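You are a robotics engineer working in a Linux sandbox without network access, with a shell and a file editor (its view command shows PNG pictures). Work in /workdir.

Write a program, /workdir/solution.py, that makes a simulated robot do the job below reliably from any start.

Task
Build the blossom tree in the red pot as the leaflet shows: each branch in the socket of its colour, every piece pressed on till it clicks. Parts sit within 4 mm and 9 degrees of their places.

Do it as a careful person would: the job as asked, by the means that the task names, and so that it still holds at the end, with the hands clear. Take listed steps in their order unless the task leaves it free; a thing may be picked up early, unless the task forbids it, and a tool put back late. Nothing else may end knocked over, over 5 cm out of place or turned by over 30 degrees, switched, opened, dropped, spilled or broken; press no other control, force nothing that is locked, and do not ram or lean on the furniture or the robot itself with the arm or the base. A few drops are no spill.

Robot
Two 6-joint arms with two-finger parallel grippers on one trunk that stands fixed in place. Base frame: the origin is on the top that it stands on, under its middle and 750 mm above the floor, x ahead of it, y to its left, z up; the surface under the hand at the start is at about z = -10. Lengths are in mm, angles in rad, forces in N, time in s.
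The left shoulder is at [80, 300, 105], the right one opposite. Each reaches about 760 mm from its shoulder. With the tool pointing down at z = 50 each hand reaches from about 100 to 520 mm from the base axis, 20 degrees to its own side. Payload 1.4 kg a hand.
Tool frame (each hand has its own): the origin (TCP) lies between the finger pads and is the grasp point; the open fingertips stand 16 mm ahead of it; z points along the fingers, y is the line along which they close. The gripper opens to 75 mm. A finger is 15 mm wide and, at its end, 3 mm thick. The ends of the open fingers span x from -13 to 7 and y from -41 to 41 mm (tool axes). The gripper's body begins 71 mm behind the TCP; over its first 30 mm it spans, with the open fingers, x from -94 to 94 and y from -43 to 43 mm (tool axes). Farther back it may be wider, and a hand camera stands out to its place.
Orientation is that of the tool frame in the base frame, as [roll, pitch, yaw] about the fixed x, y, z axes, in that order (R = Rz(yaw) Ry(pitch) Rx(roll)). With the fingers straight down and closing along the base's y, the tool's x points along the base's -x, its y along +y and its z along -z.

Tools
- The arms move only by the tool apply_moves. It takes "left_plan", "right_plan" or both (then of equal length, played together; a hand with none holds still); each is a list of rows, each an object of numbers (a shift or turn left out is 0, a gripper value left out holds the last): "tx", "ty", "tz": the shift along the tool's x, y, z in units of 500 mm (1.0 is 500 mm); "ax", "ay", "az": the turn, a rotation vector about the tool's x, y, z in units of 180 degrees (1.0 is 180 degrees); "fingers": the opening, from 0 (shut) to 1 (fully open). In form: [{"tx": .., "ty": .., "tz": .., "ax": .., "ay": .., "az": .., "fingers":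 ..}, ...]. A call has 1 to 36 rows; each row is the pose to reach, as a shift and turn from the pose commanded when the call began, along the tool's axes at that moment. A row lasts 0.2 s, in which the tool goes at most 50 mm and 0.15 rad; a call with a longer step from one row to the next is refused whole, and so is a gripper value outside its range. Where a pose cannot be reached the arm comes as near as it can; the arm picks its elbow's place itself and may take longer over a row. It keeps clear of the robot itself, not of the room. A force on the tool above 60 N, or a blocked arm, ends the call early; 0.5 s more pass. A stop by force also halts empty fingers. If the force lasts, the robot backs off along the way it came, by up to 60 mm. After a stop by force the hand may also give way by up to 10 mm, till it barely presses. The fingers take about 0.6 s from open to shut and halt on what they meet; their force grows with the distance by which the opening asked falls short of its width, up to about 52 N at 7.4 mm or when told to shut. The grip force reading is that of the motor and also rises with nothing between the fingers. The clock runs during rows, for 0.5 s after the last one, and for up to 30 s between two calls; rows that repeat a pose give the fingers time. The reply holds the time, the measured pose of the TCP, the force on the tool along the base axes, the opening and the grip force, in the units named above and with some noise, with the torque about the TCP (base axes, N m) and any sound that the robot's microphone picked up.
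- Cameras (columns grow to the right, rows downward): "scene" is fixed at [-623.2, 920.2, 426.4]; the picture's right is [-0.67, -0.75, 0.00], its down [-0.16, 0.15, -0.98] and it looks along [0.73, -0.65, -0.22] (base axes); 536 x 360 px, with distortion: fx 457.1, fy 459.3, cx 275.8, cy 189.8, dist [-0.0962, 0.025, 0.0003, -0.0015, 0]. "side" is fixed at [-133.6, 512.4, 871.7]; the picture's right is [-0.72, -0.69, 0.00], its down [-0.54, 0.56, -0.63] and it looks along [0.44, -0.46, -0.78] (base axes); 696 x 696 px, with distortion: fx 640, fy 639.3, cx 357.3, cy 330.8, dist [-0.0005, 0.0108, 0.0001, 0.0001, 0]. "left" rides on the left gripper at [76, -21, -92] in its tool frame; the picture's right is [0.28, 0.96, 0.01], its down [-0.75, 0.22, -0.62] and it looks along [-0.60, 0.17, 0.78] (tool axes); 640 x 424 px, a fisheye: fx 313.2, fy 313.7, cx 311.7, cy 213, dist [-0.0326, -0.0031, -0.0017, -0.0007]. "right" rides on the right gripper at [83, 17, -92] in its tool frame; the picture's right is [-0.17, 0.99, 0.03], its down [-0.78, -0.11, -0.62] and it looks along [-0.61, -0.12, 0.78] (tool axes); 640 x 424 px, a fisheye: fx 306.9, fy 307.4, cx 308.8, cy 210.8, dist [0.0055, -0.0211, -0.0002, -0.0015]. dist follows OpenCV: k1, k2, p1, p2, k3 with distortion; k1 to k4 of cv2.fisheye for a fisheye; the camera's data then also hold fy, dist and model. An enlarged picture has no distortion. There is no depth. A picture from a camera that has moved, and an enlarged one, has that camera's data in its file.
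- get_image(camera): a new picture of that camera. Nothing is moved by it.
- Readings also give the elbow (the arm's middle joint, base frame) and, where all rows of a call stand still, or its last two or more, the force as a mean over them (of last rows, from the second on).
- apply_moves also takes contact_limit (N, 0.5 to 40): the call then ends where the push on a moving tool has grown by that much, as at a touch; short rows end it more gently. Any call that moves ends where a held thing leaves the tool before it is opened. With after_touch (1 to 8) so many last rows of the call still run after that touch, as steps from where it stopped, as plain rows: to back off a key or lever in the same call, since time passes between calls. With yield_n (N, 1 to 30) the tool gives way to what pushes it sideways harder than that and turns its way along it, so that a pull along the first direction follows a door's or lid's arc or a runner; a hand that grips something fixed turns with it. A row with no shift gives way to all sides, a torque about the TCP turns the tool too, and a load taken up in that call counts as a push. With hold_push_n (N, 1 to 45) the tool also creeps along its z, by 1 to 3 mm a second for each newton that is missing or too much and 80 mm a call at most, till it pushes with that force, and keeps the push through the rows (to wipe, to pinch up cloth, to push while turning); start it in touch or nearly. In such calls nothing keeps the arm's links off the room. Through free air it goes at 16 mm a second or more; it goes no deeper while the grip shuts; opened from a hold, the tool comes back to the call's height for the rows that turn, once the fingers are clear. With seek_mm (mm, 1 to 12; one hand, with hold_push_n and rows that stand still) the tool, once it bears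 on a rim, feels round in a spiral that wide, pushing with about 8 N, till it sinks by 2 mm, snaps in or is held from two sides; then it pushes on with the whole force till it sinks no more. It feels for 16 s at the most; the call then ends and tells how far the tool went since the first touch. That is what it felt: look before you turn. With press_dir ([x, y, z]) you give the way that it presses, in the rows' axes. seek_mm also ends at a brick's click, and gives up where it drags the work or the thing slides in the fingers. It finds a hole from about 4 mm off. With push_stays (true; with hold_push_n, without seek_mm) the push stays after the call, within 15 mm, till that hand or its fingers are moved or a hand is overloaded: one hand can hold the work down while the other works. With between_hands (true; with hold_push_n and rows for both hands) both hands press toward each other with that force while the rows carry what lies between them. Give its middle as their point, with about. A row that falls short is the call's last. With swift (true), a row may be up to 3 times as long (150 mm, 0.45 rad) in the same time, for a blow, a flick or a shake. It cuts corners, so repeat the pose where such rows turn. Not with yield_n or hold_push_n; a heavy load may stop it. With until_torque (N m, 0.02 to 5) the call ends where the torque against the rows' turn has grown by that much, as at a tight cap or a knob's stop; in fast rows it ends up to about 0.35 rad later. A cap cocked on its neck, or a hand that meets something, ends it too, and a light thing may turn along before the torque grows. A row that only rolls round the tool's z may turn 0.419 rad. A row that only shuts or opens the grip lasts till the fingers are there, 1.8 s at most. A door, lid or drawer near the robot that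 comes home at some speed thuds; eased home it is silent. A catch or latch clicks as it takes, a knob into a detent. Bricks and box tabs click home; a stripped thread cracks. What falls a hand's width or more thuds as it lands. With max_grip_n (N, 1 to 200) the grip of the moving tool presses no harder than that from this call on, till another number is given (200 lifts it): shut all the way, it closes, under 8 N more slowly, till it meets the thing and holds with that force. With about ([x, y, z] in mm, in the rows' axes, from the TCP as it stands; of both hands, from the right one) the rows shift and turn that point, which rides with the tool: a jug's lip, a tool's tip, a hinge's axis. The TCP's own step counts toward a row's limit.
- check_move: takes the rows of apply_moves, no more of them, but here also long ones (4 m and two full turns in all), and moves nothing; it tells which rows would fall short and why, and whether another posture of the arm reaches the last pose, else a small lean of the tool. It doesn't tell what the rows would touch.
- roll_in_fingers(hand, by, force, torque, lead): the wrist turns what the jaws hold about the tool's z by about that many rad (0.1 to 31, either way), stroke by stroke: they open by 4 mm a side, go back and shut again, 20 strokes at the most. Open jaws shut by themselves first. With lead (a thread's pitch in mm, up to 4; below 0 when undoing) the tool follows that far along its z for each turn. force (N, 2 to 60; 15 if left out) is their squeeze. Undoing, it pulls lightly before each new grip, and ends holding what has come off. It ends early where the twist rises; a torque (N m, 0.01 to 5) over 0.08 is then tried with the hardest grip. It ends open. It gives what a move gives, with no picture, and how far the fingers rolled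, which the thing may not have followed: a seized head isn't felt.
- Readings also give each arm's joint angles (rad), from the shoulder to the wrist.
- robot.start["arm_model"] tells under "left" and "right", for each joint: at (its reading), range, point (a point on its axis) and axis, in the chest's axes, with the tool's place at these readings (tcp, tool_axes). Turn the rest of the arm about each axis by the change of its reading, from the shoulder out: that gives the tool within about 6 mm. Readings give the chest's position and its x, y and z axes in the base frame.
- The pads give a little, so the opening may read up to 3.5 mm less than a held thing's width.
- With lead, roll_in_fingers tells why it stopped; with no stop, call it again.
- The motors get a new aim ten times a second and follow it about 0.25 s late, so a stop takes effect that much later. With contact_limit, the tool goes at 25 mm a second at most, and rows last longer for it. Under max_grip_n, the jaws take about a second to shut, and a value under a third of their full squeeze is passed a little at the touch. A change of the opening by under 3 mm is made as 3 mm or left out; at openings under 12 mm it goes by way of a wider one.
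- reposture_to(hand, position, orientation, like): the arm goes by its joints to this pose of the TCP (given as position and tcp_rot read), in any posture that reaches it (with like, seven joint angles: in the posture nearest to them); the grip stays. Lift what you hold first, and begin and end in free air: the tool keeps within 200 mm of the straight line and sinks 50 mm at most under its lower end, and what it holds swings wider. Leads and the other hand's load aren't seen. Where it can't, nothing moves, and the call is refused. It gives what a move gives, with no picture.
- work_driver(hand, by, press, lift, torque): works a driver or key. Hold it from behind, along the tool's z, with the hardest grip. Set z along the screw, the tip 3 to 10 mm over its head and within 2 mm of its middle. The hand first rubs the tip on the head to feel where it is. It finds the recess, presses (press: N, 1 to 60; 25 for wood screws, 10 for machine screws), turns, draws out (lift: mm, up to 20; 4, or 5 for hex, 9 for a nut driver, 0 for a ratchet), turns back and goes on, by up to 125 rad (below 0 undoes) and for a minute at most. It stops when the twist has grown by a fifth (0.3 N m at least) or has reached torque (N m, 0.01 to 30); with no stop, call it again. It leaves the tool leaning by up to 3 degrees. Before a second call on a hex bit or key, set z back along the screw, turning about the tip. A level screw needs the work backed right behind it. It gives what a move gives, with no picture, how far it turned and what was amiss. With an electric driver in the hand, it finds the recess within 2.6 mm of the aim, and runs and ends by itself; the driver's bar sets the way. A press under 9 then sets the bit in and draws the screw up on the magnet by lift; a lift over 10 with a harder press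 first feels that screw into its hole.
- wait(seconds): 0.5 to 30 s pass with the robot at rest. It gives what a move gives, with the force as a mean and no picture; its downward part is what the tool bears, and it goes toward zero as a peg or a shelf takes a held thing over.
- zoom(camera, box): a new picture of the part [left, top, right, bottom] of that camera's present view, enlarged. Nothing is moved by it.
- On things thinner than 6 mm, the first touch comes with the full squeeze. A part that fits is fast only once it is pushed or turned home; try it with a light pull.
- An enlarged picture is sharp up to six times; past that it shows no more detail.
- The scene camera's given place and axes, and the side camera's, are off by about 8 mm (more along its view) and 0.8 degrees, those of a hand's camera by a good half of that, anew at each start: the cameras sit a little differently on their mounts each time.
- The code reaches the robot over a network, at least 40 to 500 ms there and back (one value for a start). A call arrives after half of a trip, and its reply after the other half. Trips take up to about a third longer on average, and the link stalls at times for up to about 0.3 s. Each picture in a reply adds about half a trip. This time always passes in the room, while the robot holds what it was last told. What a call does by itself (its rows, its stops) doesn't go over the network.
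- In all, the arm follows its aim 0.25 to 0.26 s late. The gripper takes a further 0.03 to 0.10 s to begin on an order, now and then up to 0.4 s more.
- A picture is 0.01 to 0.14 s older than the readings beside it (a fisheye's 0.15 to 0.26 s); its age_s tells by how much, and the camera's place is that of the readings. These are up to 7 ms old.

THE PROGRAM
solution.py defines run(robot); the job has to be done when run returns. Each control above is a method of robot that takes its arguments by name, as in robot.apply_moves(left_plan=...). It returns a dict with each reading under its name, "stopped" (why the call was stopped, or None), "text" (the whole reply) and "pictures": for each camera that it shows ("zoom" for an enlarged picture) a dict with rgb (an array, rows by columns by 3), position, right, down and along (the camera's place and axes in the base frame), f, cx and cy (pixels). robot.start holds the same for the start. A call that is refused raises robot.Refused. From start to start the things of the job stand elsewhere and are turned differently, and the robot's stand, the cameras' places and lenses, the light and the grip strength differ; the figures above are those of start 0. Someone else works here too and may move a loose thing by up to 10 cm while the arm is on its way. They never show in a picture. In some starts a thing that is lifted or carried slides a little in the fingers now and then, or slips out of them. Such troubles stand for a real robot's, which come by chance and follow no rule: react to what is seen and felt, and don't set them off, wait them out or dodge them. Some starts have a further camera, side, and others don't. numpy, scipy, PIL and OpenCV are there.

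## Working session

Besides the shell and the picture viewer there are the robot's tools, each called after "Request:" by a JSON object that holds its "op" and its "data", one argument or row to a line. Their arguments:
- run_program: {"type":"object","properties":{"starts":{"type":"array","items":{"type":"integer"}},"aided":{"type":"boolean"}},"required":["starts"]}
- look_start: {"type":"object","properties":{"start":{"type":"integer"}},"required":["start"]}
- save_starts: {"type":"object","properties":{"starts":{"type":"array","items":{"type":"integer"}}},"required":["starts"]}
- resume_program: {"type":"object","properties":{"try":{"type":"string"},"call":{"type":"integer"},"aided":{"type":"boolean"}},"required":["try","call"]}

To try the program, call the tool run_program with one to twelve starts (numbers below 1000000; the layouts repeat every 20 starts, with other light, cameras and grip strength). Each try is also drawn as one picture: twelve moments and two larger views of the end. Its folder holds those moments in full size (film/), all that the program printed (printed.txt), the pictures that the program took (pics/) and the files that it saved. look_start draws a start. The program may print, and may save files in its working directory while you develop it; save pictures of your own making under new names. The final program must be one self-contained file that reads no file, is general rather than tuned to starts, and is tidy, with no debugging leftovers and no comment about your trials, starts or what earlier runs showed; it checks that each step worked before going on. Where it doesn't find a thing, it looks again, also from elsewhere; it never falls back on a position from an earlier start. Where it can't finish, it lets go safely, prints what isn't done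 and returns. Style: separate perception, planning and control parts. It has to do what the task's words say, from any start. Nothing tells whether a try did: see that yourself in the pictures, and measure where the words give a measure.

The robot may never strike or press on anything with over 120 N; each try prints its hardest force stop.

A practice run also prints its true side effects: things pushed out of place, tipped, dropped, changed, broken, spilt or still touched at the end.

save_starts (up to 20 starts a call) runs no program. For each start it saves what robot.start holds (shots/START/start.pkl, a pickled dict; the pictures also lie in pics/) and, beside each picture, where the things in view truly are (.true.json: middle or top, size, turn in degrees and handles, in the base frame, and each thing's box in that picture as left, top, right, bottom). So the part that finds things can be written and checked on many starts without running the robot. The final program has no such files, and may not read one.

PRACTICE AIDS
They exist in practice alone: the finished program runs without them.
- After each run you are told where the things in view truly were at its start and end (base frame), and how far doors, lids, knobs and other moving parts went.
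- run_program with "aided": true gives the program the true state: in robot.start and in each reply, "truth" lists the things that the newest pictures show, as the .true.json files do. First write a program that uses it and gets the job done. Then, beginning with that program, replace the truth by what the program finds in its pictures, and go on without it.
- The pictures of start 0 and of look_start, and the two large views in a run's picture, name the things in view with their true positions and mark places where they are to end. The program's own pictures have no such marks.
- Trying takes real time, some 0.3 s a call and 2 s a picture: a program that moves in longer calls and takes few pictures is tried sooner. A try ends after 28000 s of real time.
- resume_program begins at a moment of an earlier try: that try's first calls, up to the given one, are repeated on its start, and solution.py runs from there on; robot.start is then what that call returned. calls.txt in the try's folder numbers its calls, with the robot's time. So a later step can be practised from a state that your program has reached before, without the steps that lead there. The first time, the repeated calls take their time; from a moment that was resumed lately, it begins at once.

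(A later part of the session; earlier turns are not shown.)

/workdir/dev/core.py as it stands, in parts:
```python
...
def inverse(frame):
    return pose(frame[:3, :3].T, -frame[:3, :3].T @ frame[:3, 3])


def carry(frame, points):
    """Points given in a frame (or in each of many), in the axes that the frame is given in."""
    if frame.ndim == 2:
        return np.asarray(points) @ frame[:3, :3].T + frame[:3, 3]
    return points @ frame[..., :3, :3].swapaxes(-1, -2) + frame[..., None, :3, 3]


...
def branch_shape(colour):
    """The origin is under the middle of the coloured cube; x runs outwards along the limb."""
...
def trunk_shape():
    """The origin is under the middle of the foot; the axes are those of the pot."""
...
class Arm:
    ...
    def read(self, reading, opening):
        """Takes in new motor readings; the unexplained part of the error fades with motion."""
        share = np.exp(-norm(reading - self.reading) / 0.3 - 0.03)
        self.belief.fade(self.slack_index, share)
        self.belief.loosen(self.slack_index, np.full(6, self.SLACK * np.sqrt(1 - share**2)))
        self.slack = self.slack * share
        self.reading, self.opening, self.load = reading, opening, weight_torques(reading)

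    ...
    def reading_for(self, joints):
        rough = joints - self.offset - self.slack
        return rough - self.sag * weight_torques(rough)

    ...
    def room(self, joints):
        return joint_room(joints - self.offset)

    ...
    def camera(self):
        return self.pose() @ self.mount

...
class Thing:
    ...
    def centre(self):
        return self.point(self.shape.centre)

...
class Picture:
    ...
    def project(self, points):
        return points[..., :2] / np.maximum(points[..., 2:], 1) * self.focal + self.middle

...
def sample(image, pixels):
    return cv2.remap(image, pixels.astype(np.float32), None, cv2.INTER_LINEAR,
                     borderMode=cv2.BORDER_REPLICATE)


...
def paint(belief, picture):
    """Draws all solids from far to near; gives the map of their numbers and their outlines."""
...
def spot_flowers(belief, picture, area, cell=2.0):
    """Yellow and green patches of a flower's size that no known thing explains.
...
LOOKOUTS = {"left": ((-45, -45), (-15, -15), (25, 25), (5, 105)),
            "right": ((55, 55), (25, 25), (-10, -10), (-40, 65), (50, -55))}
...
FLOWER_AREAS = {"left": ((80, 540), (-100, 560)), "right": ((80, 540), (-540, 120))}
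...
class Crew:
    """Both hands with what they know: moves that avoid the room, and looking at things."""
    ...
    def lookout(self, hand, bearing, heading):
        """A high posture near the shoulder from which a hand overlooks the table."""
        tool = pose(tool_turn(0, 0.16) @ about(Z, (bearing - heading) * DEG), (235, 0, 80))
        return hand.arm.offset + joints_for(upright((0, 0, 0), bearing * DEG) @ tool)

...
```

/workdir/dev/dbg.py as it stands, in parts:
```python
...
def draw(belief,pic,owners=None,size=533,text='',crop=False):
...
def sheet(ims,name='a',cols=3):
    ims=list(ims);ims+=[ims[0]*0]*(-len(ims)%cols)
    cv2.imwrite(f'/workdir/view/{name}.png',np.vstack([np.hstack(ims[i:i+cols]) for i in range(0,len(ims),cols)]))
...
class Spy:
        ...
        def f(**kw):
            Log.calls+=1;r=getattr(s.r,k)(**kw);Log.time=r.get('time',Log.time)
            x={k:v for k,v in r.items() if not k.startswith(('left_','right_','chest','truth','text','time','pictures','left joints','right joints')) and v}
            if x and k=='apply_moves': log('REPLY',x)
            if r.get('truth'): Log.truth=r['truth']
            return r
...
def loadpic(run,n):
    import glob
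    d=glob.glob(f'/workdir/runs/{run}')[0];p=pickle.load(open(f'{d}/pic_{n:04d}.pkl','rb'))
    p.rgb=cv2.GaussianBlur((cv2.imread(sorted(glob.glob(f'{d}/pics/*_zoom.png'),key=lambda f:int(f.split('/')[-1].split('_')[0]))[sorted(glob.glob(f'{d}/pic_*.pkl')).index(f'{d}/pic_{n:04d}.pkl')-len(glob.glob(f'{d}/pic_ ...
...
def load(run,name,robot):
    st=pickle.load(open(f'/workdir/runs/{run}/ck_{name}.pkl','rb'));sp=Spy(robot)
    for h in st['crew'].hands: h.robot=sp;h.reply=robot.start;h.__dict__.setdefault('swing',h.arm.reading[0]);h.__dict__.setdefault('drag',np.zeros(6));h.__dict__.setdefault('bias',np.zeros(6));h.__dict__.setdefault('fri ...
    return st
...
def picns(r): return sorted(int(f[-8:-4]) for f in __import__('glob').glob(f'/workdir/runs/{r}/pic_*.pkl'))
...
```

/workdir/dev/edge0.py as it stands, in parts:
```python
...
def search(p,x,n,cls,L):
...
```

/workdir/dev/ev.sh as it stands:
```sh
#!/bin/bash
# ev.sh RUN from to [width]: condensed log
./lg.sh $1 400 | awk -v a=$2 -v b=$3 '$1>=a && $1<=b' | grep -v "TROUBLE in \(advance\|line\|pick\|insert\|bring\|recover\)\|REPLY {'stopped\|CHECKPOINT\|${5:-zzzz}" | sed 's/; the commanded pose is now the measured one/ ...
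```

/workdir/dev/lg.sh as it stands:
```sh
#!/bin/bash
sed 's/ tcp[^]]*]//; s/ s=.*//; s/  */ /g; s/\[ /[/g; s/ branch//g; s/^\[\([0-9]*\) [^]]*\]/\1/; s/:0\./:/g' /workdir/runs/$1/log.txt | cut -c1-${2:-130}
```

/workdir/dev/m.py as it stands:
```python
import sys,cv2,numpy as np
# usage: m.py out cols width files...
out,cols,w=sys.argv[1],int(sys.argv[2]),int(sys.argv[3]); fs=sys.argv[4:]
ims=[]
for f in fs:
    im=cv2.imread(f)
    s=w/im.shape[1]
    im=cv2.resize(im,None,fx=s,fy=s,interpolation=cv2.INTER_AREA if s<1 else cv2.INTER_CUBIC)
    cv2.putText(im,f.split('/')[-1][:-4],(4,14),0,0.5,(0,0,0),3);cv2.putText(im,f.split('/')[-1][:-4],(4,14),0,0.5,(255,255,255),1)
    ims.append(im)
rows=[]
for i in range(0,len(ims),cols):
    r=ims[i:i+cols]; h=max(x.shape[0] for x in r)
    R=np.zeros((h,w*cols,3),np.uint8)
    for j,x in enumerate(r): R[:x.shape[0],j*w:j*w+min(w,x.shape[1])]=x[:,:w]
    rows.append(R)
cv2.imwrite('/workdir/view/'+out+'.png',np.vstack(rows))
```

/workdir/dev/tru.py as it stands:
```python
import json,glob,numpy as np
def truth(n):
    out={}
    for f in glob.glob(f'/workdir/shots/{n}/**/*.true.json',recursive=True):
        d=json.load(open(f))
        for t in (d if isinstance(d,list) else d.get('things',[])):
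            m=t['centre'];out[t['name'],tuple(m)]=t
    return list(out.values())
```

```bash
cd /workdir/dev; rm -f ../view/a.png; ./ev.sh 044_start52 636 650 130; R=../runs/044_start52; python3 m.py a 4 400 $R/ov_0294.jpg $R/ov_0645.jpg $R/ov_0651.jpg $R/ov_0655.jpg $R/ov_0661.jpg $R/ov_0674.jpg $R/ov_0676.jpg $R/ov_0688.jpg 2>&1 | tail -1; ls $R/ov_06[3-5]*
```

```text
636 line e[-1.1 -1.4 -0.1] r F[-1 -2 -2] op42.3 g0 off[0. 0. -0. 0. 0. 0.]
638 see 637 right bl:95 pot:98 trunk:67 blue:82 white:79 green:67 sprig:88 bl:86 sprig:79 sprig:95 bl:85 bl:95 bl:86 
638 see 638 left bl:89 pot:1.00 trunk:76 red:49 white:65 sprig:90 bl:87 bl:81 bl:85 
638 watch off[0.1 0. 0.2 0. 0. -0. ]
638 release DONE off[0.1 0. 0.2 0. 0. -0. ] True local[-4.5 -24.5 118.7 0. 0. 75. ]
638 PART 18 bl trunk (left)
638 best_flower right 0.00 None
638 RELAY [280. 0. -6.24]
638 best_flower left 0.00 None
638 best_flower right 0.00 [355. -257. 15.]
641 locate 641 right loc bl:88
642 line e[0.3 -0.3 -1.2] r F[0 1 0] op42.3 g0 
643 locate 643 right loc bl:87
644 line e[0.7 1.8 3.9] r F[-1 3 5] op42.3 g0 
645 line e[0.7 1.8 3.8] r F[0 4 5] op42.3 g0 
646 line e[0.8 1.6 3.8] r F[0 7 4] op42.3 g0 
647 line e[0.7 1.5 3.8] r F[-3 4 6] op42.3 g0 
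648 line e[0.7 1.5 3.7] r F[-2 3 6] op42.3 g0 
649 grip r F[-4 0 4] op24.1 g11 
650 line e[0.3 -3.7 -3. ] r F[-1 0 0] op23.5 g8 
AttributeError: 'NoneType' object has no attribute 'shape'
../runs/044_start52/ov_0637.jpg
../runs/044_start52/ov_0638.jpg
../runs/044_start52/ov_0641.jpg
../runs/044_start52/ov_0643.jpg
../runs/044_start52/ov_0651.jpg
../runs/044_start52/ov_0653.jpg
../runs/044_start52/ov_0655.jpg
```

```bash
cd /workdir/dev; grep -n "RELAY\|PART\|best_flower\|find_flowers" ../runs/044_start59/log.txt | cut -c1-110 | head -70
```

```text
122:[102 249s 188] find_flowers 13/14
124:[102 249s 188] PART 0 trunk
163:[131 355s 419] PART 1 blue branch
211:[171 468s 522] PART 2 red branch
263:[211 590s 636] PART 3 green branch
310:[249 700s 732] PART 4 white branch
358:[287 802s 821] PART 5 sprig on the red branch (right)
359:[287 802s 824] best_flower right 0.69 [ 265. -298.   13.]
394:[315 879s 885] PART 6 blossom on the red branch (left)
395:[315 879s 885] best_flower right 0.67 [ 177. -376.   13.]
446:[356 996s 980] PART 7 blossom on the red branch (tip)
447:[356 996s 980] best_flower right 0.68 [ 189. -332.   13.]
510:[409 1159s 1144] PART 8 sprig on the blue branch (right)
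511:[409 1159s 1145] best_flower right 0.63 [ 231. -224.   14.]
563:[451 1271s 1236] PART 9 blossom on the blue branch (left)
564:[451 1271s 1238] best_flower right 0.64 [ 231. -398.   14.]
615:[492 1380s 1345] PART 10 blossom on the blue branch (tip)
616:[492 1380s 1345] best_flower right 0.60 [ 273. -344.   14.]
679:[548 1552s 1518] PART 11 sprig on the white branch (right)
680:[548 1552s 1519] best_flower right 0.66 [ 317. -352.   14.]
728:[588 1660s 1619] PART 12 blossom on the white branch (left)
729:[588 1660s 1619] best_flower right 0.63 [ 329. -294.   14.]
790:[638 1817s 1786] PART 13 blossom on the white branch (tip)
791:[638 1817s 1787] best_flower right 0.65 [ 243. -174.   14.]
857:[693 1995s 1958] PART 14 sprig on the green branch (right)
858:[693 1995s 1958] best_flower right 0.60 [ 279. -248.   13.]
895:[720 2068s 2030] PART 15 blossom on the green branch (left)
896:[720 2068s 2030] best_flower right 0.60 [ 325. -248.   14.]
952:[766 2190s 2139] PART 16 blossom on the green branch (tip)
953:[766 2190s 2140] best_flower right 0.59 [ 281. -196.   14.]
1012:[816 2349s 2306] PART 17 blossom on the trunk (right)
1013:[816 2349s 2307] best_flower right 0.64 [ 329. -204.   13.]
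1066:[857 2459s 2413] PART 18 blossom on the trunk (left)
1078:    save(str(19-len(s.todo)),b=s,crew=s.crew);log('PART',19-len(s.todo),part.name);return mo(s,part)
```

```bash
cd /workdir/dev; cat m.py; rm -f ../view/a.png; R=../runs/044_start52; python3 m.py a 4 400 $R/ov_0294.jpg $R/ov_0643.jpg $R/ov_0651.jpg $R/ov_0655.jpg $R/ov_0661.jpg $R/ov_0674.jpg $R/ov_0676.jpg $R/ov_0688.jpg 2>&1 | tail -1; ls ../runs/044_start59/ov_00[4-9]* ../runs/044_start59/ov_010* | sed 's/.*ov_//' | tr '\n' ' '
```

```text
import sys,cv2,numpy as np
# usage: m.py out cols width files...
out,cols,w=sys.argv[1],int(sys.argv[2]),int(sys.argv[3]); fs=sys.argv[4:]
ims=[]
for f in fs:
    im=cv2.imread(f)
    s=w/im.shape[1]
    im=cv2.resize(im,None,fx=s,fy=s,interpolation=cv2.INTER_AREA if s<1 else cv2.INTER_CUBIC)
    cv2.putText(im,f.split('/')[-1][:-4],(4,14),0,0.5,(0,0,0),3);cv2.putText(im,f.split('/')[-1][:-4],(4,14),0,0.5,(255,255,255),1)
    ims.append(im)
rows=[]
for i in range(0,len(ims),cols):
    r=ims[i:i+cols]; h=max(x.shape[0] for x in r)
    R=np.zeros((h,w*cols,3),np.uint8)
    for j,x in enumerate(r): R[:x.shape[0],j*w:j*w+min(w,x.shape[1])]=x[:,:w]
    rows.append(R)
cv2.imwrite('/workdir/view/'+out+'.png',np.vstack(rows))
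0041.jpg 0043.jpg 0045.jpg 0047.jpg 0050.jpg 0052.jpg 0054.jpg 0056.jpg 0058.jpg 0060.jpg 0064.jpg 0066.jpg 0068.jpg 0070.jpg 0072.jpg 0074.jpg 0076.jpg 0078.jpg 0080.jpg 0082.jpg 0085.jpg 0087.jpg 0089.jpg 0091.jpg 0094.jpg 0096.jpg 0098.jpg 0100.jpg 0102.jpg 0105.jpg 0107.jpg 
```

View /workdir/view/a.png

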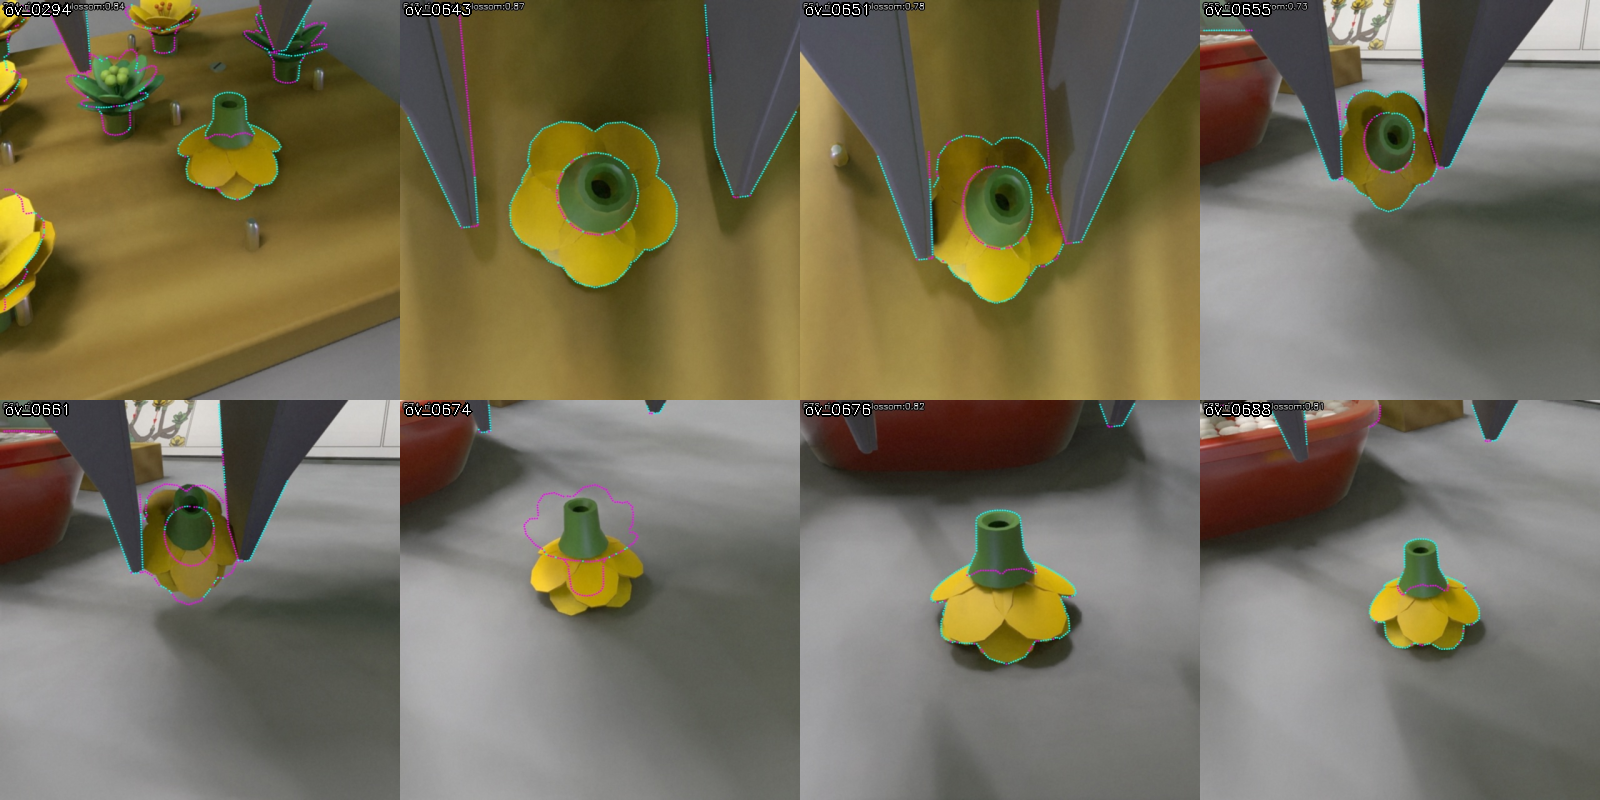

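```bash
cd /workdir/dev; rm -f ../view/a.png; R=../runs/044_start59; python3 m.py a 4 400 $R/ov_0064.jpg $R/ov_0066.jpg $R/ov_0068.jpg $R/ov_0070.jpg $R/ov_0072.jpg $R/ov_0078.jpg $R/ov_0098.jpg $R/ov_0100.jpg 2>&1 | tail -1; ./ev.sh 044_start62 104 200 130 | grep -v "miss$" | cut -c1-125 | head -70
```

```text
104 locate 104 left loc blue:83
105 line e[-0. 0.3 1.2] l F[0 0 1] op16.7 g0 
106 grip l F[1 0 1] op8.4 g56 
107 line e[-1.9 0.4 -1.7] l F[0 0 -1] op8.4 g56 
108 locate 108 left loc blue:63
108 locate 108 left loc blue:76
108 pick DONE False local[-47.5 -1.1 38.8 -178.6 19.6 -0.9]
108 turn_seat left 0.03
108 path left 30 None 0.8s
108 path left 20 4 0.6s
111 bring DONE off[1.5 -2.1 25.7 -0.1 -0.2 0.9] False local[-47.5 -1.1 38.8 -178.6 19.6 -0.9]
113 see 112 left blue:75 pot:81 trunk:57 
113 see 113 right blue:79 pot:96 trunk:81 
113 watch off[1.3 -1.4 25. 1.3 -0.3 1. ]
114 line e[-0. 0.3 1.3] l F[2 1 1] op8.4 g56 off[0.2 -0.2 19.6 -0.2 0.1 -0. ]
116 see 115 left blue:78 pot:83 trunk:73 
116 see 116 right blue:77 pot:97 trunk:81 
116 watch off[-0.1 0.4 19.3 -0.1 0.2 -0.1]
117 line e[-0.1 -0. -0.4] l F[-2 2 -2] op8.4 g56 off[-0. 0.4 16.8 -0.2 0.2 -0.4]
118 feel_down l F[0 0 2] op8.4 g56 off[0.6 0.1 9.8 -0.2 0.1 -0.1]
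119 line e[-2.7 1.7 1.9] l F[0 1 3] op8.4 g55 off[2.8 1.4 2.4 -0.2 -0.1 -0. ]
119 insert DONE off[2.8 1.4 2.4 -0.2 -0.1 -0. ] False local[-47.6 -1.8 39.1 -177.2 19.6 -1.1]
120 grip l F[0 0 2] op17.4 g0 off[-0. 0. 0. 0. 0. -0.]
121 line e[-0.8 0.3 -0.9] l F[-2 -1 -2] op17.4 g0 off[-0. 0. 0. 0. 0. -0.]
123 see 122 left pot:84 trunk:60 
123 see 123 right pot:98 trunk:85 
123 see 122 left pot:80 trunk:71 
123 see 123 right pot:98 trunk:82 
123 see 122 left pot:80 trunk:71 
123 see 123 right pot:98 trunk:82 
123 TROUBLE in watch the blue or its seat is not where it should be
123 TROUBLE in release the blue or its seat is not where it should be
123 PRINT blue: the blue or its seat is not where it should be
126 see 126 right pot:96 trunk:84 
129 locate 129 left loc blue:46
129 locate 129 left loc blue:42
132 locate 132 right loc blue:41
132 locate 132 right loc blue:00
135 locate 135 left loc blue:43
135 locate 135 left loc blue:51
138 locate 138 right loc blue:00
138 locate 138 right loc blue:00
147 see 143 left blue:77 
147 see 145 left blue:67 
147 see 147 left blue:57 
147 see 143 left blue:56 
147 see 145 left blue:58 
147 see 147 left blue:67 
147 see 145 left blue:51 
147 see 147 left blue:55 
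155 see 153 left blue:51 
155 see 155 left blue:92 
155 see 151 left blue:88 
155 see 153 left blue:47 
155 see 155 left blue:64 
155 see 149 left blue:62 
155 see 151 left blue:40 
155 see 153 left blue:44 
155 see 155 left blue:42 
163 see 159 left blue:68 
163 see 161 left blue:72 
163 see 163 left blue:64 
163 see 157 left blue:97 
163 see 159 left blue:52 
163 see 161 left blue:51 
163 see 163 left blue:45 
163 see 159 left blue:42 
163 see 161 left blue:51 
163 see 163 left blue:52 
171 see 169 left blue:62 
```

View /workdir/view/a.png

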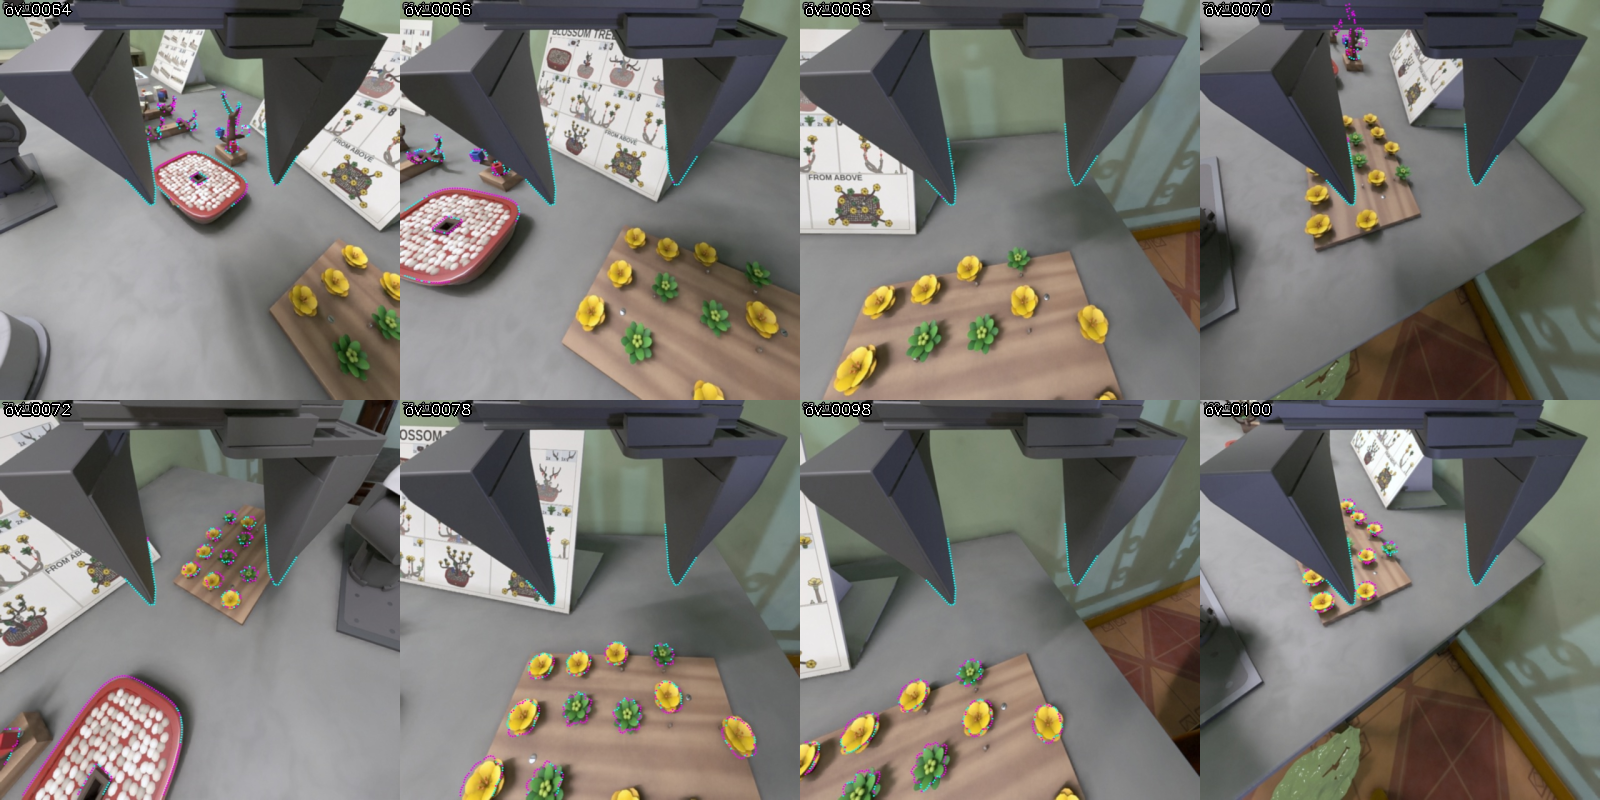

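```bash
cd /workdir/dev; rm -f ../view/a.png; R=../runs/044_start62; python3 m.py a 4 400 $R/ov_0116.jpg $R/ov_0122.jpg $R/ov_0123.jpg $R/ov_0129.jpg $R/ov_0132.jpg $R/ov_0135.jpg $R/ov_0138.jpg $R/ov_0174.jpg 2>&1 | tail -1; ./ev.sh 044_start62 171 215 130 | grep -v "miss$" | grep -v "see 1[56]" | cut -c1-125 | head -40
```

```text
AttributeError: 'NoneType' object has no attribute 'shape'
171 PRINT blue: the blue was not found
173 locate 173 left loc blue:95
175 locate 175 left loc blue:87
176 line e[0.3 0.2 0.2] l F[0 0 2] op17.4 g0 off[3. 0.8 8.4 0.1 16.1 1.2]
177 locate 177 left loc blue:86
178 line e[-0.1 0.1 0.4] l F[0 0 1] op17.4 g0 off[3.2 0.8 8.3 0.1 16.2 1. ]
179 grip l F[1 1 1] op6.2 g56 off[3.2 0.8 8.3 0.1 16.2 1. ]
180 line e[-0. -0.3 -3.4] l F[-1 0 -2] op6.2 g56 off[3.4 0.9 27.3 0.6 16. 1. ]
181 locate 181 left loc blue:83
181 pick DONE off[3.4 1.9 28.1 2.3 17.5 0.8] False local[-22.8 -21.8 46.4 -160. 15.8 61.6]
181 turn_seat left 0.35
181 path left 30 None 1.2s
181 path left 20 3 1.0s
183 bring DONE off[3.2 1.2 22.6 0.2 -0.4 0. ] False local[-22.8 -21.8 46.4 -160. 15.8 61.6]
185 see 184 left blue:79 pot:78 trunk:84 
185 see 185 right blue:78 pot:70 trunk:77 
185 watch off[3.8 -0.4 22.2 0.6 0.3 2. ]
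186 line e[0.7 -0.1 0.9] l F[0 0 1] op6.2 g56 off[-0.3 -0.7 19. 0.1 -0.1 0.3]
188 see 187 left blue:81 pot:89 trunk:85 
188 see 188 right blue:90 pot:87 trunk:75 
188 watch off[-0.1 -0.9 19. 0.1 0.1 0.6]
189 feel_down l F[1 -2 2] op6.2 g56 off[0.1 0.4 8.5 0.2 0.2 0.1]
190 line e[-0.4 -0.1 1.7] l F[0 -1 0] op6.2 g56 off[-0.3 0.6 2.6 0. 0.5 -0.2]
190 insert DONE off[-0.3 0.6 2.6 0. 0.5 -0.2] False local[-23.8 -21.2 46.6 -160. 15.4 60.4]
191 grip l F[0 1 2] op17.1 g0 off[0. 0. 0. 0. 0. 0.]
192 line e[0.2 0.5 0.4] l F[1 0 -1] op17.1 g0 off[0. 0. 0. 0. 0. 0.]
194 see 193 left blue:82 pot:88 trunk:81 
194 see 194 right blue:86 pot:82 trunk:82 
194 watch off[0.7 0.3 2.3 -0.9 3.1 0.9]
194 release DONE off[0.7 0.3 2.3 -0.9 3.1 0.9] False local[-12.2 26.8 46.5 -0.9 3.1 114.6]
196 choose_press 56 left None
196 path left 30 None 0.4s
196 path left 20 4 0.1s
198 grip l F[0 -1 -1] op0.0 g42 off[0.7 0.3 2.3 -0.9 3.1 0.9]
199 line e[1. -0.4 1.1] l F[1 1 1] op0.0 g42 off[0.7 0.3 2.3 -0.9 3.1 0.9]
200 see 200 left blue:87 pot:97 trunk:84 
200 watch off[0.7 0.2 2.2 -0.9 3.1 0.9]
201 line e[1.2 -0.5 0.3] l F[0 0 1] op0.0 g42 off[0.7 0.2 2.2 -0.9 3.1 0.9]
202 line e[0.6 -0.1 0.6] l F[2 -1 1] op0.0 g41 off[0.7 0.2 2.2 -0.9 3.1 0.9]
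203 line e[1.5 -0.5 2.7] l F[1 1 2] op0.0 g42 off[0.7 0.2 2.2 -0.9 3.1 0.9]
```

View /workdir/view/a.png

```text
The path /workdir/view/a.png does not exist. Please provide a valid path.
```

```bash
cd /workdir/dev; sed -i 's/^    im=cv2.imread(f)$/    im=cv2.imread(f)\n    if im is None: continue/' m.py; ./ev.sh 044_start62 325 352 150 | grep -v "miss$" | head -48; echo; ./ev.sh 044_start62 466 476 150 | grep -v "miss$" | head -24;  grep -n "PART\|find_flowers\|RELAY" ../runs/044_start62/log.txt | cut -c1-80 | tail -16
```

```text
325 bring DONE off[-0.2 -2.7 17.7 -0.3 -0.4 -0.2] False local[6.7 -0.1 22.2 179.6 -24.3 -179.9]
327 see 326 right sprig:75 pot:79 trunk:77 red:75 blue:84 white:76 
327 see 327 left sprig:58 pot:1.00 red:83 
327 watch off[0.4 -2. 17.7 -0.3 -0.5 -0.8]
328 line e[-0.5 0.2 0.8] r F[0 -1 1] op22.3 g7 off[-0. 0.6 13.1 0.3 -0.1 -0.2]
330 see 329 right sprig:77 pot:74 trunk:79 red:76 blue:83 white:71 
330 see 330 left sprig:60 pot:97 red:83 
330 watch off[0.1 0.7 13. 0.3 -0.1 0.1]
331 feel_down r F[-1 -2 -1] op26.4 g10 off[0.7 -1. 3.2 -0.1 -0.3 -0.1]
332 line e[0.6 0.4 1.2] r F[0 0 2] op26.4 g10 off[0.7 -0.4 1.8 -0.2 -0.2 -0.1]
332 press r [200. 93. 128. 180. 24. -115.] d [-1.4 -2.2 -9.9] (7, 0.08) st [0. 0.04 0.03 0.05 0. -0. ]
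333 push [0. -1. 4.] 26.4 off[0.3 0.3 0.3 -0.2 0.1 -0.1] tip [-0.8 -0.1 -1.5] [-0.3 0.1 0.1] oth 1.1
334 push [-1. -2. 6.] 26.4 off[-0. 0.7 -0.3 -0.1 0.3 0. ] tip [-1.3 -0.2 -2.1] [-0.4 0.3 0.1] oth 0.8
335 push [0. 1. 1.] 25.1 off[-11.3 -0. -22.7 -0.3 4.6 -0.1] tip [-5.3 -10.1 -24.6] [-4.4 1.9 0. ] oth 1.4
336 push [2. 3. 1.] 25.1 off[-0.3 1.6 -4.9 0.2 0.7 -0.1] tip [-2.2 0. -6.7] [-0.7 0.7 0.1] oth 1.8
336 insert DONE off[-0.3 1.6 -4.9 0.2 0.7 -0.1] False local[6.4 -0.1 22.5 179.5 -24.3 -179.6]
337 grip r F[0 -1 -1] op42.2 g0 off[0. -0. 0. 0. 0. 0.]
338 line e[-0.4 -0.1 0. ] r F[1 1 0] op42.2 g0 off[0. -0. 0. 0. 0. 0.]
340 see 339 right pot:86 trunk:72 red:77 blue:78 white:74 
340 see 340 left pot:88 red:82 
340 see 339 right pot:85 trunk:71 red:74 blue:76 white:73 
340 see 340 left pot:88 red:82 
340 see 339 right pot:85 trunk:71 red:74 blue:76 white:73 
340 see 340 left pot:88 red:82 
340 TROUBLE in watch the sprig or its seat is not where it should be
340 TROUBLE in release the sprig or its seat is not where it should be
340 PRINT sprig red (right): the sprig or its seat is not where it should be
344 see 344 right pot:89 trunk:79 red:78 blue:89 white:89 green:82 
347 locate 347 left loc sprig:00
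347 locate 347 left loc sprig:00
350 locate 350 right loc sprig:00
350 locate 350 right loc sprig:00

466 feel_down r F[-1 -2 -1] op26.4 g11 off[-0. -0.1 2.4 -0.2 -0. -0.2]
467 line e[-0. 0.1 0.4] r F[1 0 2] op26.4 g12 off[0.1 -0.2 0.9 -0.3 -0.1 0.1]
467 press r [246. 72. 137. 179. 25. -114.] d [-0.5 -1.7 -9. ] (7, 0.08) st [0. 0.04 0.03 0.05 -0. -0. ]
468 push [-0. -1. 4.] 26.4 off[-0.8 0.2 0.2 0. 0.2 0.1] tip [0.4 -0.8 -0.8] [-0.4 -0. 0. ] oth 0.8
469 push [-0. -2. 6.] 26.4 off[-0.8 0.4 -0.3 0.2 0.3 0.1] tip [0.4 -1. -1.2] [-0.6 0. 0. ] oth 0.0
470 push [1. 1. 1.] 24.8 off[-3.8 11.9 -25.4 4.9 1.3 0.1] tip [-4.5 -11.1 -26.4] [-4.9 2.3 -0. ] oth 1.0
471 push [2. 4. 1.] 24.8 off[-0.4 1.9 -3.6 0.7 0.2 0.1] tip [-0.9 -1.9 -4.5] [-1. 0.5 0. ] oth 1.0
471 insert DONE off[-0.4 1.9 -3.6 0.7 0.2 0.1] False local[6.2 -0.3 22.5 -156.4 -7.6 104.8]
472 grip r F[0 -1 -1] op41.9 g0 off[0. -0. 0. 0. 0. 0.]
473 line e[1. 0.3 1.2] r F[1 2 1] op41.9 g0 off[0. -0. 0. 0. 0. 0.]
475 see 474 right pot:78 trunk:77 red:69 blue:94 white:91 green:84 sprig:89 
475 see 475 left pot:1.00 trunk:82 red:75 white:78 sprig:94 
475 see 474 right pot:82 trunk:75 red:67 blue:91 white:92 green:85 sprig:85 
475 see 475 left pot:1.00 trunk:78 red:75 white:80 sprig:96 
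475 see 474 right pot:82 trunk:75 red:67 blue:91 white:92 green:85 sprig:85 
475 see 475 left pot:1.00 trunk:78 red:75 white:80 sprig:96 
475 TROUBLE in watch the bl or its seat is not where it should be
475 TROUBLE in release the bl or its seat is not where it should be
475 PRINT bl red (left): the bl or its seat is not where it should be
306:[208 518s 696] PART 2 red branch
352:[243 601s 784] PART 3 green branch
398:[281 691s 859] PART 4 white branch
441:[314 769s 933] PART 5 sprig on the red branch (right)
487:[391 963s 1082] find_flowers 13/14
560:[446 1124s 1248] PART 6 blossom on the red branch (left)
610:[524 1323s 1423] find_flowers 12/13
667:[569 1426s 1525] PART 7 blossom on the red branch (tip)
728:[620 1568s 1681] PART 8 sprig on the blue branch (right)
780:[661 1666s 1777] PART 9 blossom on the blue branch (left)
832:[703 1764s 1870] PART 10 blossom on the blue branch (tip)
896:[757 1916s 2022] PART 11 sprig on the white branch (right)
952:[799 2009s 2114] PART 12 blossom on the white branch (left)
1015:[851 2157s 2280] PART 13 blossom on the white branch (tip)
1085:[907 2304s 2453] PART 14 sprig on the green branch (right)
1100:    save(str(19-len(s.todo)),b=s,crew=s.crew);log('PART',19-len(s.todo),par
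```

```bash
cd /workdir/dev; cat > q.py <<'E'
import glob,re,numpy as np
from scipy.spatial.transform import Rotation as R
for d in sorted(glob.glob('/workdir/runs/0[34]*_start*')):
    try: L=open(d+'/log.txt').read().split('\n')
    except: continue
    if any('RESUME' in l for l in L): continue
    o=[];p=-1;a=None;n=0
    for l in L:
        m=re.search(r'PART (\d+)',l)
        if m: p=int(m[1])
        m=re.search(r'(pick|insert) DONE.*local\[(.*?)\]',l)
        if m:
            v=np.array(m[2].split(),float)
            if m[1]=='pick': a=v;n+=1
            elif a is not None:
                Ra,Rv=R.from_euler('xyz',a[3:],degrees=True),R.from_euler('xyz',v[3:],degrees=True)
                P=np.array([1.4,0,8.8]);q=Rv.apply(Ra.inv().apply(P-a[:3]))+v[:3]-P
                ang=np.degrees((Ra.inv()*Rv).magnitude())
                if np.linalg.norm(q)>1.6 or ang>5: o.append(f'{p}:{np.linalg.norm(q):.1f}/{ang:.0f}')
        if 'PRINT' in l and 'left the tool' in l: o.append(f'{p}:LEFT')
        if 'PRINT' in l and 'not where it was' in l: o.append(f'{p}:moved')
        if 'thud' in l: o.append(f'{p}:thud')
    if o: print(d[-11:],n,' '.join(o)[:150])
E
python3 q.py; ls -d ../runs/0[34]*_start* | wc -l
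```

```text
/037_start0 9 8:4.1/1
/038_start2 10 8:1.7/1
/038_start6 5 5:moved 5:moved 5:moved
/038_start7 10 1:111.9/96 11:moved 11:moved 11:moved
/038_start9 19 1:1.8/3 5:3.9/2 8:1.6/1 10:2.8/1 14:2.9/2
/039_start0 0 0:LEFT
/039_start1 8 5:LEFT 5:64.2/79 6:LEFT 6:LEFT 6:10.2/8 8:LEFT 8:moved 8:LEFT 8:1.9/34
039_start10 15 1:1.8/3 5:LEFT 5:66.1/78 6:LEFT 6:66.2/77 13:LEFT 17:LEFT 17:0.9/47 18:LEFT 18:0.7/46
039_start11 4 3:moved 3:moved 3:moved
039_start15 4 3:thud 3:moved 3:moved 3:moved
/039_start2 8 5:LEFT 5:61.8/11 7:LEFT 7:1.3/75 8:LEFT 8:4.4/75 10:LEFT 10:2.3/77 11:LEFT 11:1.3/74 12:LEFT 12:1.9/74 13:LEFT 13:2.4/1 14:1.7/1 15:LEFT 16:LEFT 16:LE
/039_start3 6 5:LEFT 6:LEFT 6:LEFT 7:LEFT 7:LEFT 7:LEFT 7:LEFT 7:1.7/103
/039_start4 7 5:LEFT 5:61.2/111 6:LEFT 6:LEFT 7:LEFT 7:2.0/11 9:LEFT 9:1.6/73 10:LEFT 10:LEFT 11:LEFT 11:1.3/72 12:LEFT 12:2.0/74 13:LEFT 13:0.7/73 14:LEFT 14:LEFT 
/039_start5 2 1:thud
/039_start6 6 5:LEFT 5:43.5/159 6:LEFT 7:LEFT 7:LEFT 7:LEFT 7:LEFT
/039_start7 6 5:LEFT 5:66.8/11
/039_start8 15 5:LEFT 10:LEFT 10:5.0/10 12:LEFT 12:1.2/11 15:LEFT 15:LEFT 16:LEFT 16:2.5/73 17:LEFT 17:1.2/75 18:LEFT
043_start42 4 3:thud 3:LEFT
043_start43 19 7:moved
043_start45 15 9:thud 9:moved 9:thud 9:LEFT
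043_start46 18 5:4.7/4 8:2.9/2 9:LEFT 15:LEFT 15:moved 15:moved 15:moved 15:moved 15:moved
043_start47 21 5:3.5/1 9:moved 10:3.8/5 11:1.8/2 16:3.5/4
043_start48 19 12:4.0/0
044_start52 20 6:moved 8:1.9/0 18:moved 18:moved 18:moved 18:moved 18:moved
044_start53 19 14:4.3/2 18:3.0/0
044_start55 20 6:2.7/2
044_start56 20 12:2.0/2 14:2.4/3 15:5.2/2 17:7.7/6
044_start57 19 15:2.3/1
044_start60 19 13:moved
044_start61 19 13:2.4/1 18:moved 18:2.0/1
044_start63 20 14:moved
58
```

```bash
cd /workdir/dev; cat > q.py <<'E'
from dbg import *
from scipy.spatial import cKDTree
def sphere(n):
    i=np.arange(n)+.5;z=1-2*i/n;a=i*2.399963;return np.c_[np.sqrt(1-z*z)*np.cos(a),np.sqrt(1-z*z)*np.sin(a),z]
U=sphere(40000);nb=cKDTree(U).query(U,40)[1]
for name,s in [('red',branch_shape('red')),('green',branch_shape('green')),('trunk',trunk_shape())]:
    b=s.balls
    g=np.random.default_rng(0).uniform(b[:,:3].min(0)-8,b[:,:3].max(0)+8,(300000,3));ins=(cdist(g,b[:,:3])<b[:,3]).any(1);c=g[ins].mean(0)
    h=((b[:,:3]-c)@U.T+b[:,3:]).max(0)
    nx=nb[np.arange(len(U)),h[nb].argmin(1)]
    for _ in range(12): nx=nx[nx]
    print(name,'com',c)
    for r,n in zip(*np.unique(nx,return_counts=True)):
        if n>300: print('  down',U[r],'lean %.0f'%np.degrees(np.arccos(-U[r,2])),'h %.1f'%h[r],'basin %.2f'%(n/len(U)),'leans in basin %.0f..%.0f'%tuple(np.degrees(np.arccos(-U[nx==r,2]))[[-1,0]]))
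E
python3 q.py; cat mock.py | head -120
```

```text
red com [38.45  0.29 16.29]
  down [-0.51 -0.2   0.84] lean 147 h 21.3 basin 0.26 leans in basin 56..180
  down [-0.52 -0.77  0.36] lean 111 h 26.5 basin 0.01 leans in basin 59..125
  down [-0.3  -0.92 -0.26] lean 75 h 23.2 basin 0.09 leans in basin 55..126
  down [-0.25 -0.9  -0.34] lean 70 h 23.3 basin 0.01 leans in basin 53..125
  down [ 0.23  0.7  -0.68] lean 47 h 13.8 basin 0.37 leans in basin 9..145
  down [ 0.29 -0.36 -0.89] lean 28 h 17.3 basin 0.22 leans in basin 5..127
  down [ 0.31  0.18 -0.93] lean 21 h 17.5 basin 0.01 leans in basin 4..98
  down [ 0.31  0.07 -0.95] lean 19 h 17.8 basin 0.02 leans in basin 0..100
  down [ 0.31 -0.02 -0.95] lean 18 h 17.9 basin 0.01 leans in basin 2..96
green com [31.94  0.24 16.56]
  down [-0.58 -0.19  0.79] lean 142 h 20.5 basin 0.25 leans in basin 50..180
  down [-0.7   0.53  0.48] lean 118 h 27.3 basin 0.01 leans in basin 97..145
  down [-0.33 -0.9  -0.3 ] lean 73 h 23.1 basin 0.11 leans in basin 49..126
  down [ 0.28  0.69 -0.67] lean 48 h 13.5 basin 0.39 leans in basin 0..143
  down [ 0.34 -0.38 -0.86] lean 31 h 17.0 basin 0.22 leans in basin 5..129
trunk com [ 0.85 -0.06 40.97]
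  down [-0.48 -0.87  0.13] lean 98 h 38.5 basin 0.02 leans in basin 64..153
  down [-0.99  0.03  0.12] lean 97 h 23.8 basin 0.33 leans in basin 1..177
  down [-0.4   0.91  0.1 ] lean 96 h 39.9 basin 0.01 leans in basin 91..164
  down [ 0.14 -0.99  0.  ] lean 90 h 33.8 basin 0.06 leans in basin 65..163
  down [ 0.95  0.05 -0.32] lean 72 h 26.0 basin 0.24 leans in basin 0..180
  down [ 0.45  0.81 -0.37] lean 68 h 29.2 basin 0.15 leans in basin 1..164
  down [ 0.58  0.72 -0.39] lean 67 h 29.2 basin 0.01 leans in basin 4..163
  down [ 0.74  0.55 -0.39] lean 67 h 28.9 basin 0.03 leans in basin 4..165
  down [ 0.42 -0.8  -0.43] lean 65 h 31.1 basin 0.09 leans in basin 1..157
  down [ 0.65 -0.62 -0.44] lean 64 h 31.4 basin 0.03 leans in basin 3..159
  down [-0.3   0.78 -0.55] lean 57 h 38.3 basin 0.01 leans in basin 2..78
from dbg import *
from tru import truth
import sys,io,contextlib,traceback
def job(n):
    st=world(n);crew=st['crew'];B=crew.belief;rng=np.random.default_rng(n);ev=[];t0=time.time();rows=[0]
    B.things=[t for t in B.things if t.name not in PETALS]
    def send(s,aims,opening,options):
        s.aim=aims[-1];op=s.arm.opening;rows[0]+=len(aims)+4
        if opening is not None: op=opening if opening or 'max_grip_n' not in options else b.todo[0].width
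        s.arm.read(s.aim-s.bias-s.drag*s.friction,op)
    Hand.holds=lambda s:True;Hand.send=send;Hand.picture=lambda *a:None;Hand.can_aim_at=lambda *a:True;Hand.press=lambda s,p,f,*a:setattr(s,"heard","snap"*(bool(f) and not (os.environ.get("HARD") and f[0]==4)))
    core.observe=lambda B,p,o:{x:.9 for x in o}
    def loc(B,p,t,g,*a,**k): t.move_to(g[rng.integers(min(6,len(g)))]);return .9
    core.locate=loc
    class C(Crew):
        def __new__(c,r): return crew
    core.Crew=C;b=Builder(None);core.Crew=Crew
    b.survey.find_wood=lambda:(st['pot'],st['trunk'],st['br'])
    T=truth(n-20);P=[np.array(t['centre']) for t in T if t['name'].split()[-1] in PETALS]
    from scipy.spatial import Delaunay
    lo,hi=np.min(P,0)-12,np.max(P,0)+12
    for k in range(100000):
        if len(P)==14: break
        p=rng.uniform(lo,hi)
        if norm((P-p)[:,:2],axis=1).min()>46 and norm(p[:2]-[60,-300])>115: P.append(p)
    def ff(fl):
        for f,i in zip(fl,rng.permutation(14)): f.stand(upright(P[i]),BOARD_HEIGHT);B.things.append(f);b.survey.board.append(f.centre())
        if os.environ.get('TOP'):
            f=fl[rng.integers(14)];f.local=raised(f.local@pose(about(Z,rng.uniform(0,7))@about(Y,56*DEG)),3.7);f.turn_known=True
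    b.survey.find_flowers=ff
    fc=crew.face
    def face(*a,**k):
        r=fc(*a,**k)
        if not r:
            ev.append('')
            if 0:
                h,t,d=a;sp=crew.space(h);V=lambda d,**k:len(list(__import__('itertools').islice(viewpoints(sp,t,d,14,rng,**k),50)))
                ev.append(f'({V(d)},{V(d,spare=130)},{V((280,380))},{V((280,380),spare=130)})')
        return r
    crew.face=face
    pp=core.plan_path;from collections import Counter;cnt=Counter()
    def plan_path(sp,a,b,gap,*r):
        p=pp(sp,a,b,gap,*r)
        if p: cnt[gap,len(p)>2]+=1
        return p
    core.plan_path=plan_path
    sd=b.fitter.choose_press
    def choose_press(p):
        R=sd(p);r=R[1:]
        if p.anchors: ev.append(f'({r[0].side[0]}{r[2].name[0].upper() if r[2] else "-"}{min(9,b.chooser.steadying(r[0],r[1],p)[0]*10):.0f})')
        return R
    b.fitter.choose_press=choose_press
    pk=b.fitter.pick
    def pick(h,p): ev.append('*'*int(lean_of(p.thing.pose())>.5));ev.append(h.side[0] if p.holder else f'>{p.seat()[:2,3]}');pk(h,p)
    b.fitter.pick=pick
    def mount(p):
        try: b.advance(p)
        except Trouble as t: ev.append(f'[{p.name}: {t} @{traceback.extract_tb(t.__traceback__)[-2].name}]');raise
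    b.mount=mount
    y0=yaw_of(st['pot'].pose())
    try: b.take_stock();b.build();b.leave()
    except Trouble as t: ev.append('FAIL');pickle.dump((B,b.todo[0]),open(f'/tmp/mock{n}.pkl','wb'))
    return f'{n} turn{(yaw_of(st["pot"].pose())-y0)/DEG:.0f} '+''.join(ev)+f' {time.time()-t0:.0f}s robot {rows[0]*.2:.0f}s'
if __name__=='__main__':
    from multiprocessing import Pool
    for s in Pool(2,maxtasksperchild=1).imap(job,[int(a) for a in sys.argv[1:]] or range(20,40)): print(s,flush=True)
```

```bash
cd /workdir/dev; rm -f ../view/a.png; cat > q.py <<'E'
from dbg import *
r='044_start59';ims=[]
b=load(r,'0',NoRobot)['b']
print(np.array([f.centre()[:2] for f in b.flowers]).round().astype(int).tolist())
for n in (66,68,70,72):
    p=loadpic(r,n);B=p.arm.belief
    s=spot_flowers(B,p,FLOWER_AREAS['right'])
    print(n,[(round(float(a),2),k[0],*x[0][:2].round().astype(int).tolist()) for a,k,x in s if x[0][0]<260])
    if n>68: ims.append(draw(B,p,size=700))
sheet(ims,cols=2)
E
python3 q.py
```

```text
[[231, -224], [189, -332], [329, -204], [265, -298], [243, -174], [325, -248], [279, -248], [177, -376], [329, -294], [317, -352], [281, -196], [231, -398], [273, -344], [-499, 0]]
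66 [(0.73, 'b', 242, -174), (0.71, 's', 230, -224)]
68 [(0.7, 'b', 230, -400)]
70 [(0.72, 'b', 176, -376), (0.73, 'b', 188, -332), (0.7, 'b', 230, -398)]
72 [(0.69, 'b', 242, -172), (0.62, 's', 230, -224)]
```

View /workdir/view/a.png

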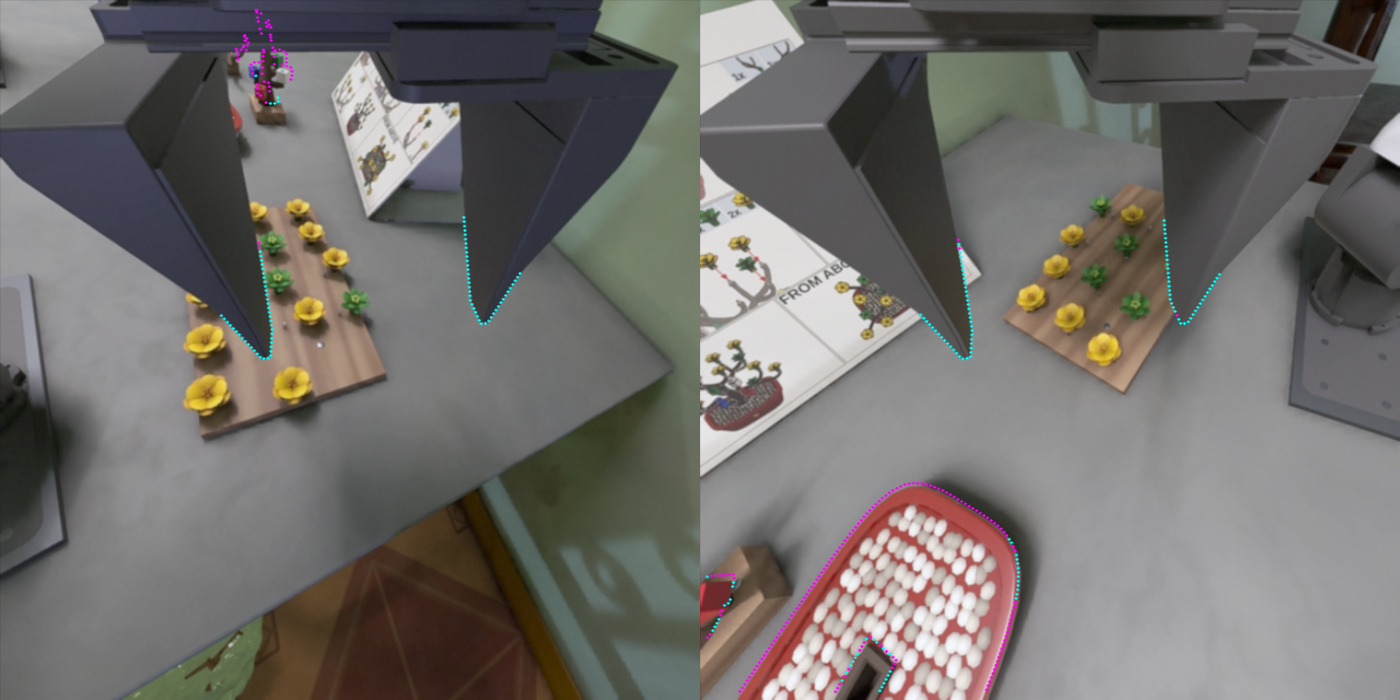

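```bash
cd /workdir/dev; rm -f ../view/a.png; cat > cov.py <<'E'
from dbg import *
def cover(r,side,n,looks,area,tilt=None):
    p=loadpic(r,n);B=p.arm.belief;arm=p.arm;assert arm.side==side
    B.things=[];B.arms=[arm];out=[]
    xs,ys=(np.arange(a,b,5.) for a,b in area);grid=np.stack(np.meshgrid(xs,ys,B.table+25,indexing='ij'),-1)[:,:,0]
    free=cv2.erode(np.float32(paint(B,p)[0]<0),np.ones((5,5)),borderValue=0)
    class H: pass
    h=H();h.arm=arm
    for l in looks:
        j=Crew.lookout(None,h,*l);arm.read(arm.reading_for(j),75)
        sh=sample(free,p.project(carry(inverse(arm.camera()),grid)))
        out.append(cv2.erode(sh,cv2.getStructuringElement(2,(7,7)))>.9)
        if arm.room(j)<.05: print('room',l,arm.room(j))
    return np.array(out)
if __name__=='__main__':
    ims=[]
    for r in ('044_start59','044_start52'):
      n=[n for n in picns(r) if n>60][2]
      for looks in (LOOKOUTS['right'],((55,55),(25,25),(-10,-10),(-40,65),(-12,93),(25,-80),(55,-50))):
        c=cover(r,'right',n,looks,((60,560),(-560,140))).sum(0)
        im=np.uint8(np.minimum(c,3)*80)[::-1,::-1];im=cv2.cvtColor(cv2.resize(im,None,fx=3,fy=3,interpolation=0),cv2.COLOR_GRAY2BGR)
        cv2.circle(im,(int((140+300)/5*3),300),int(115/5*3),(0,0,255));ims.append(im)
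    sheet(ims,cols=2)
E
python3 cov.py
```

```text
(no output)
```

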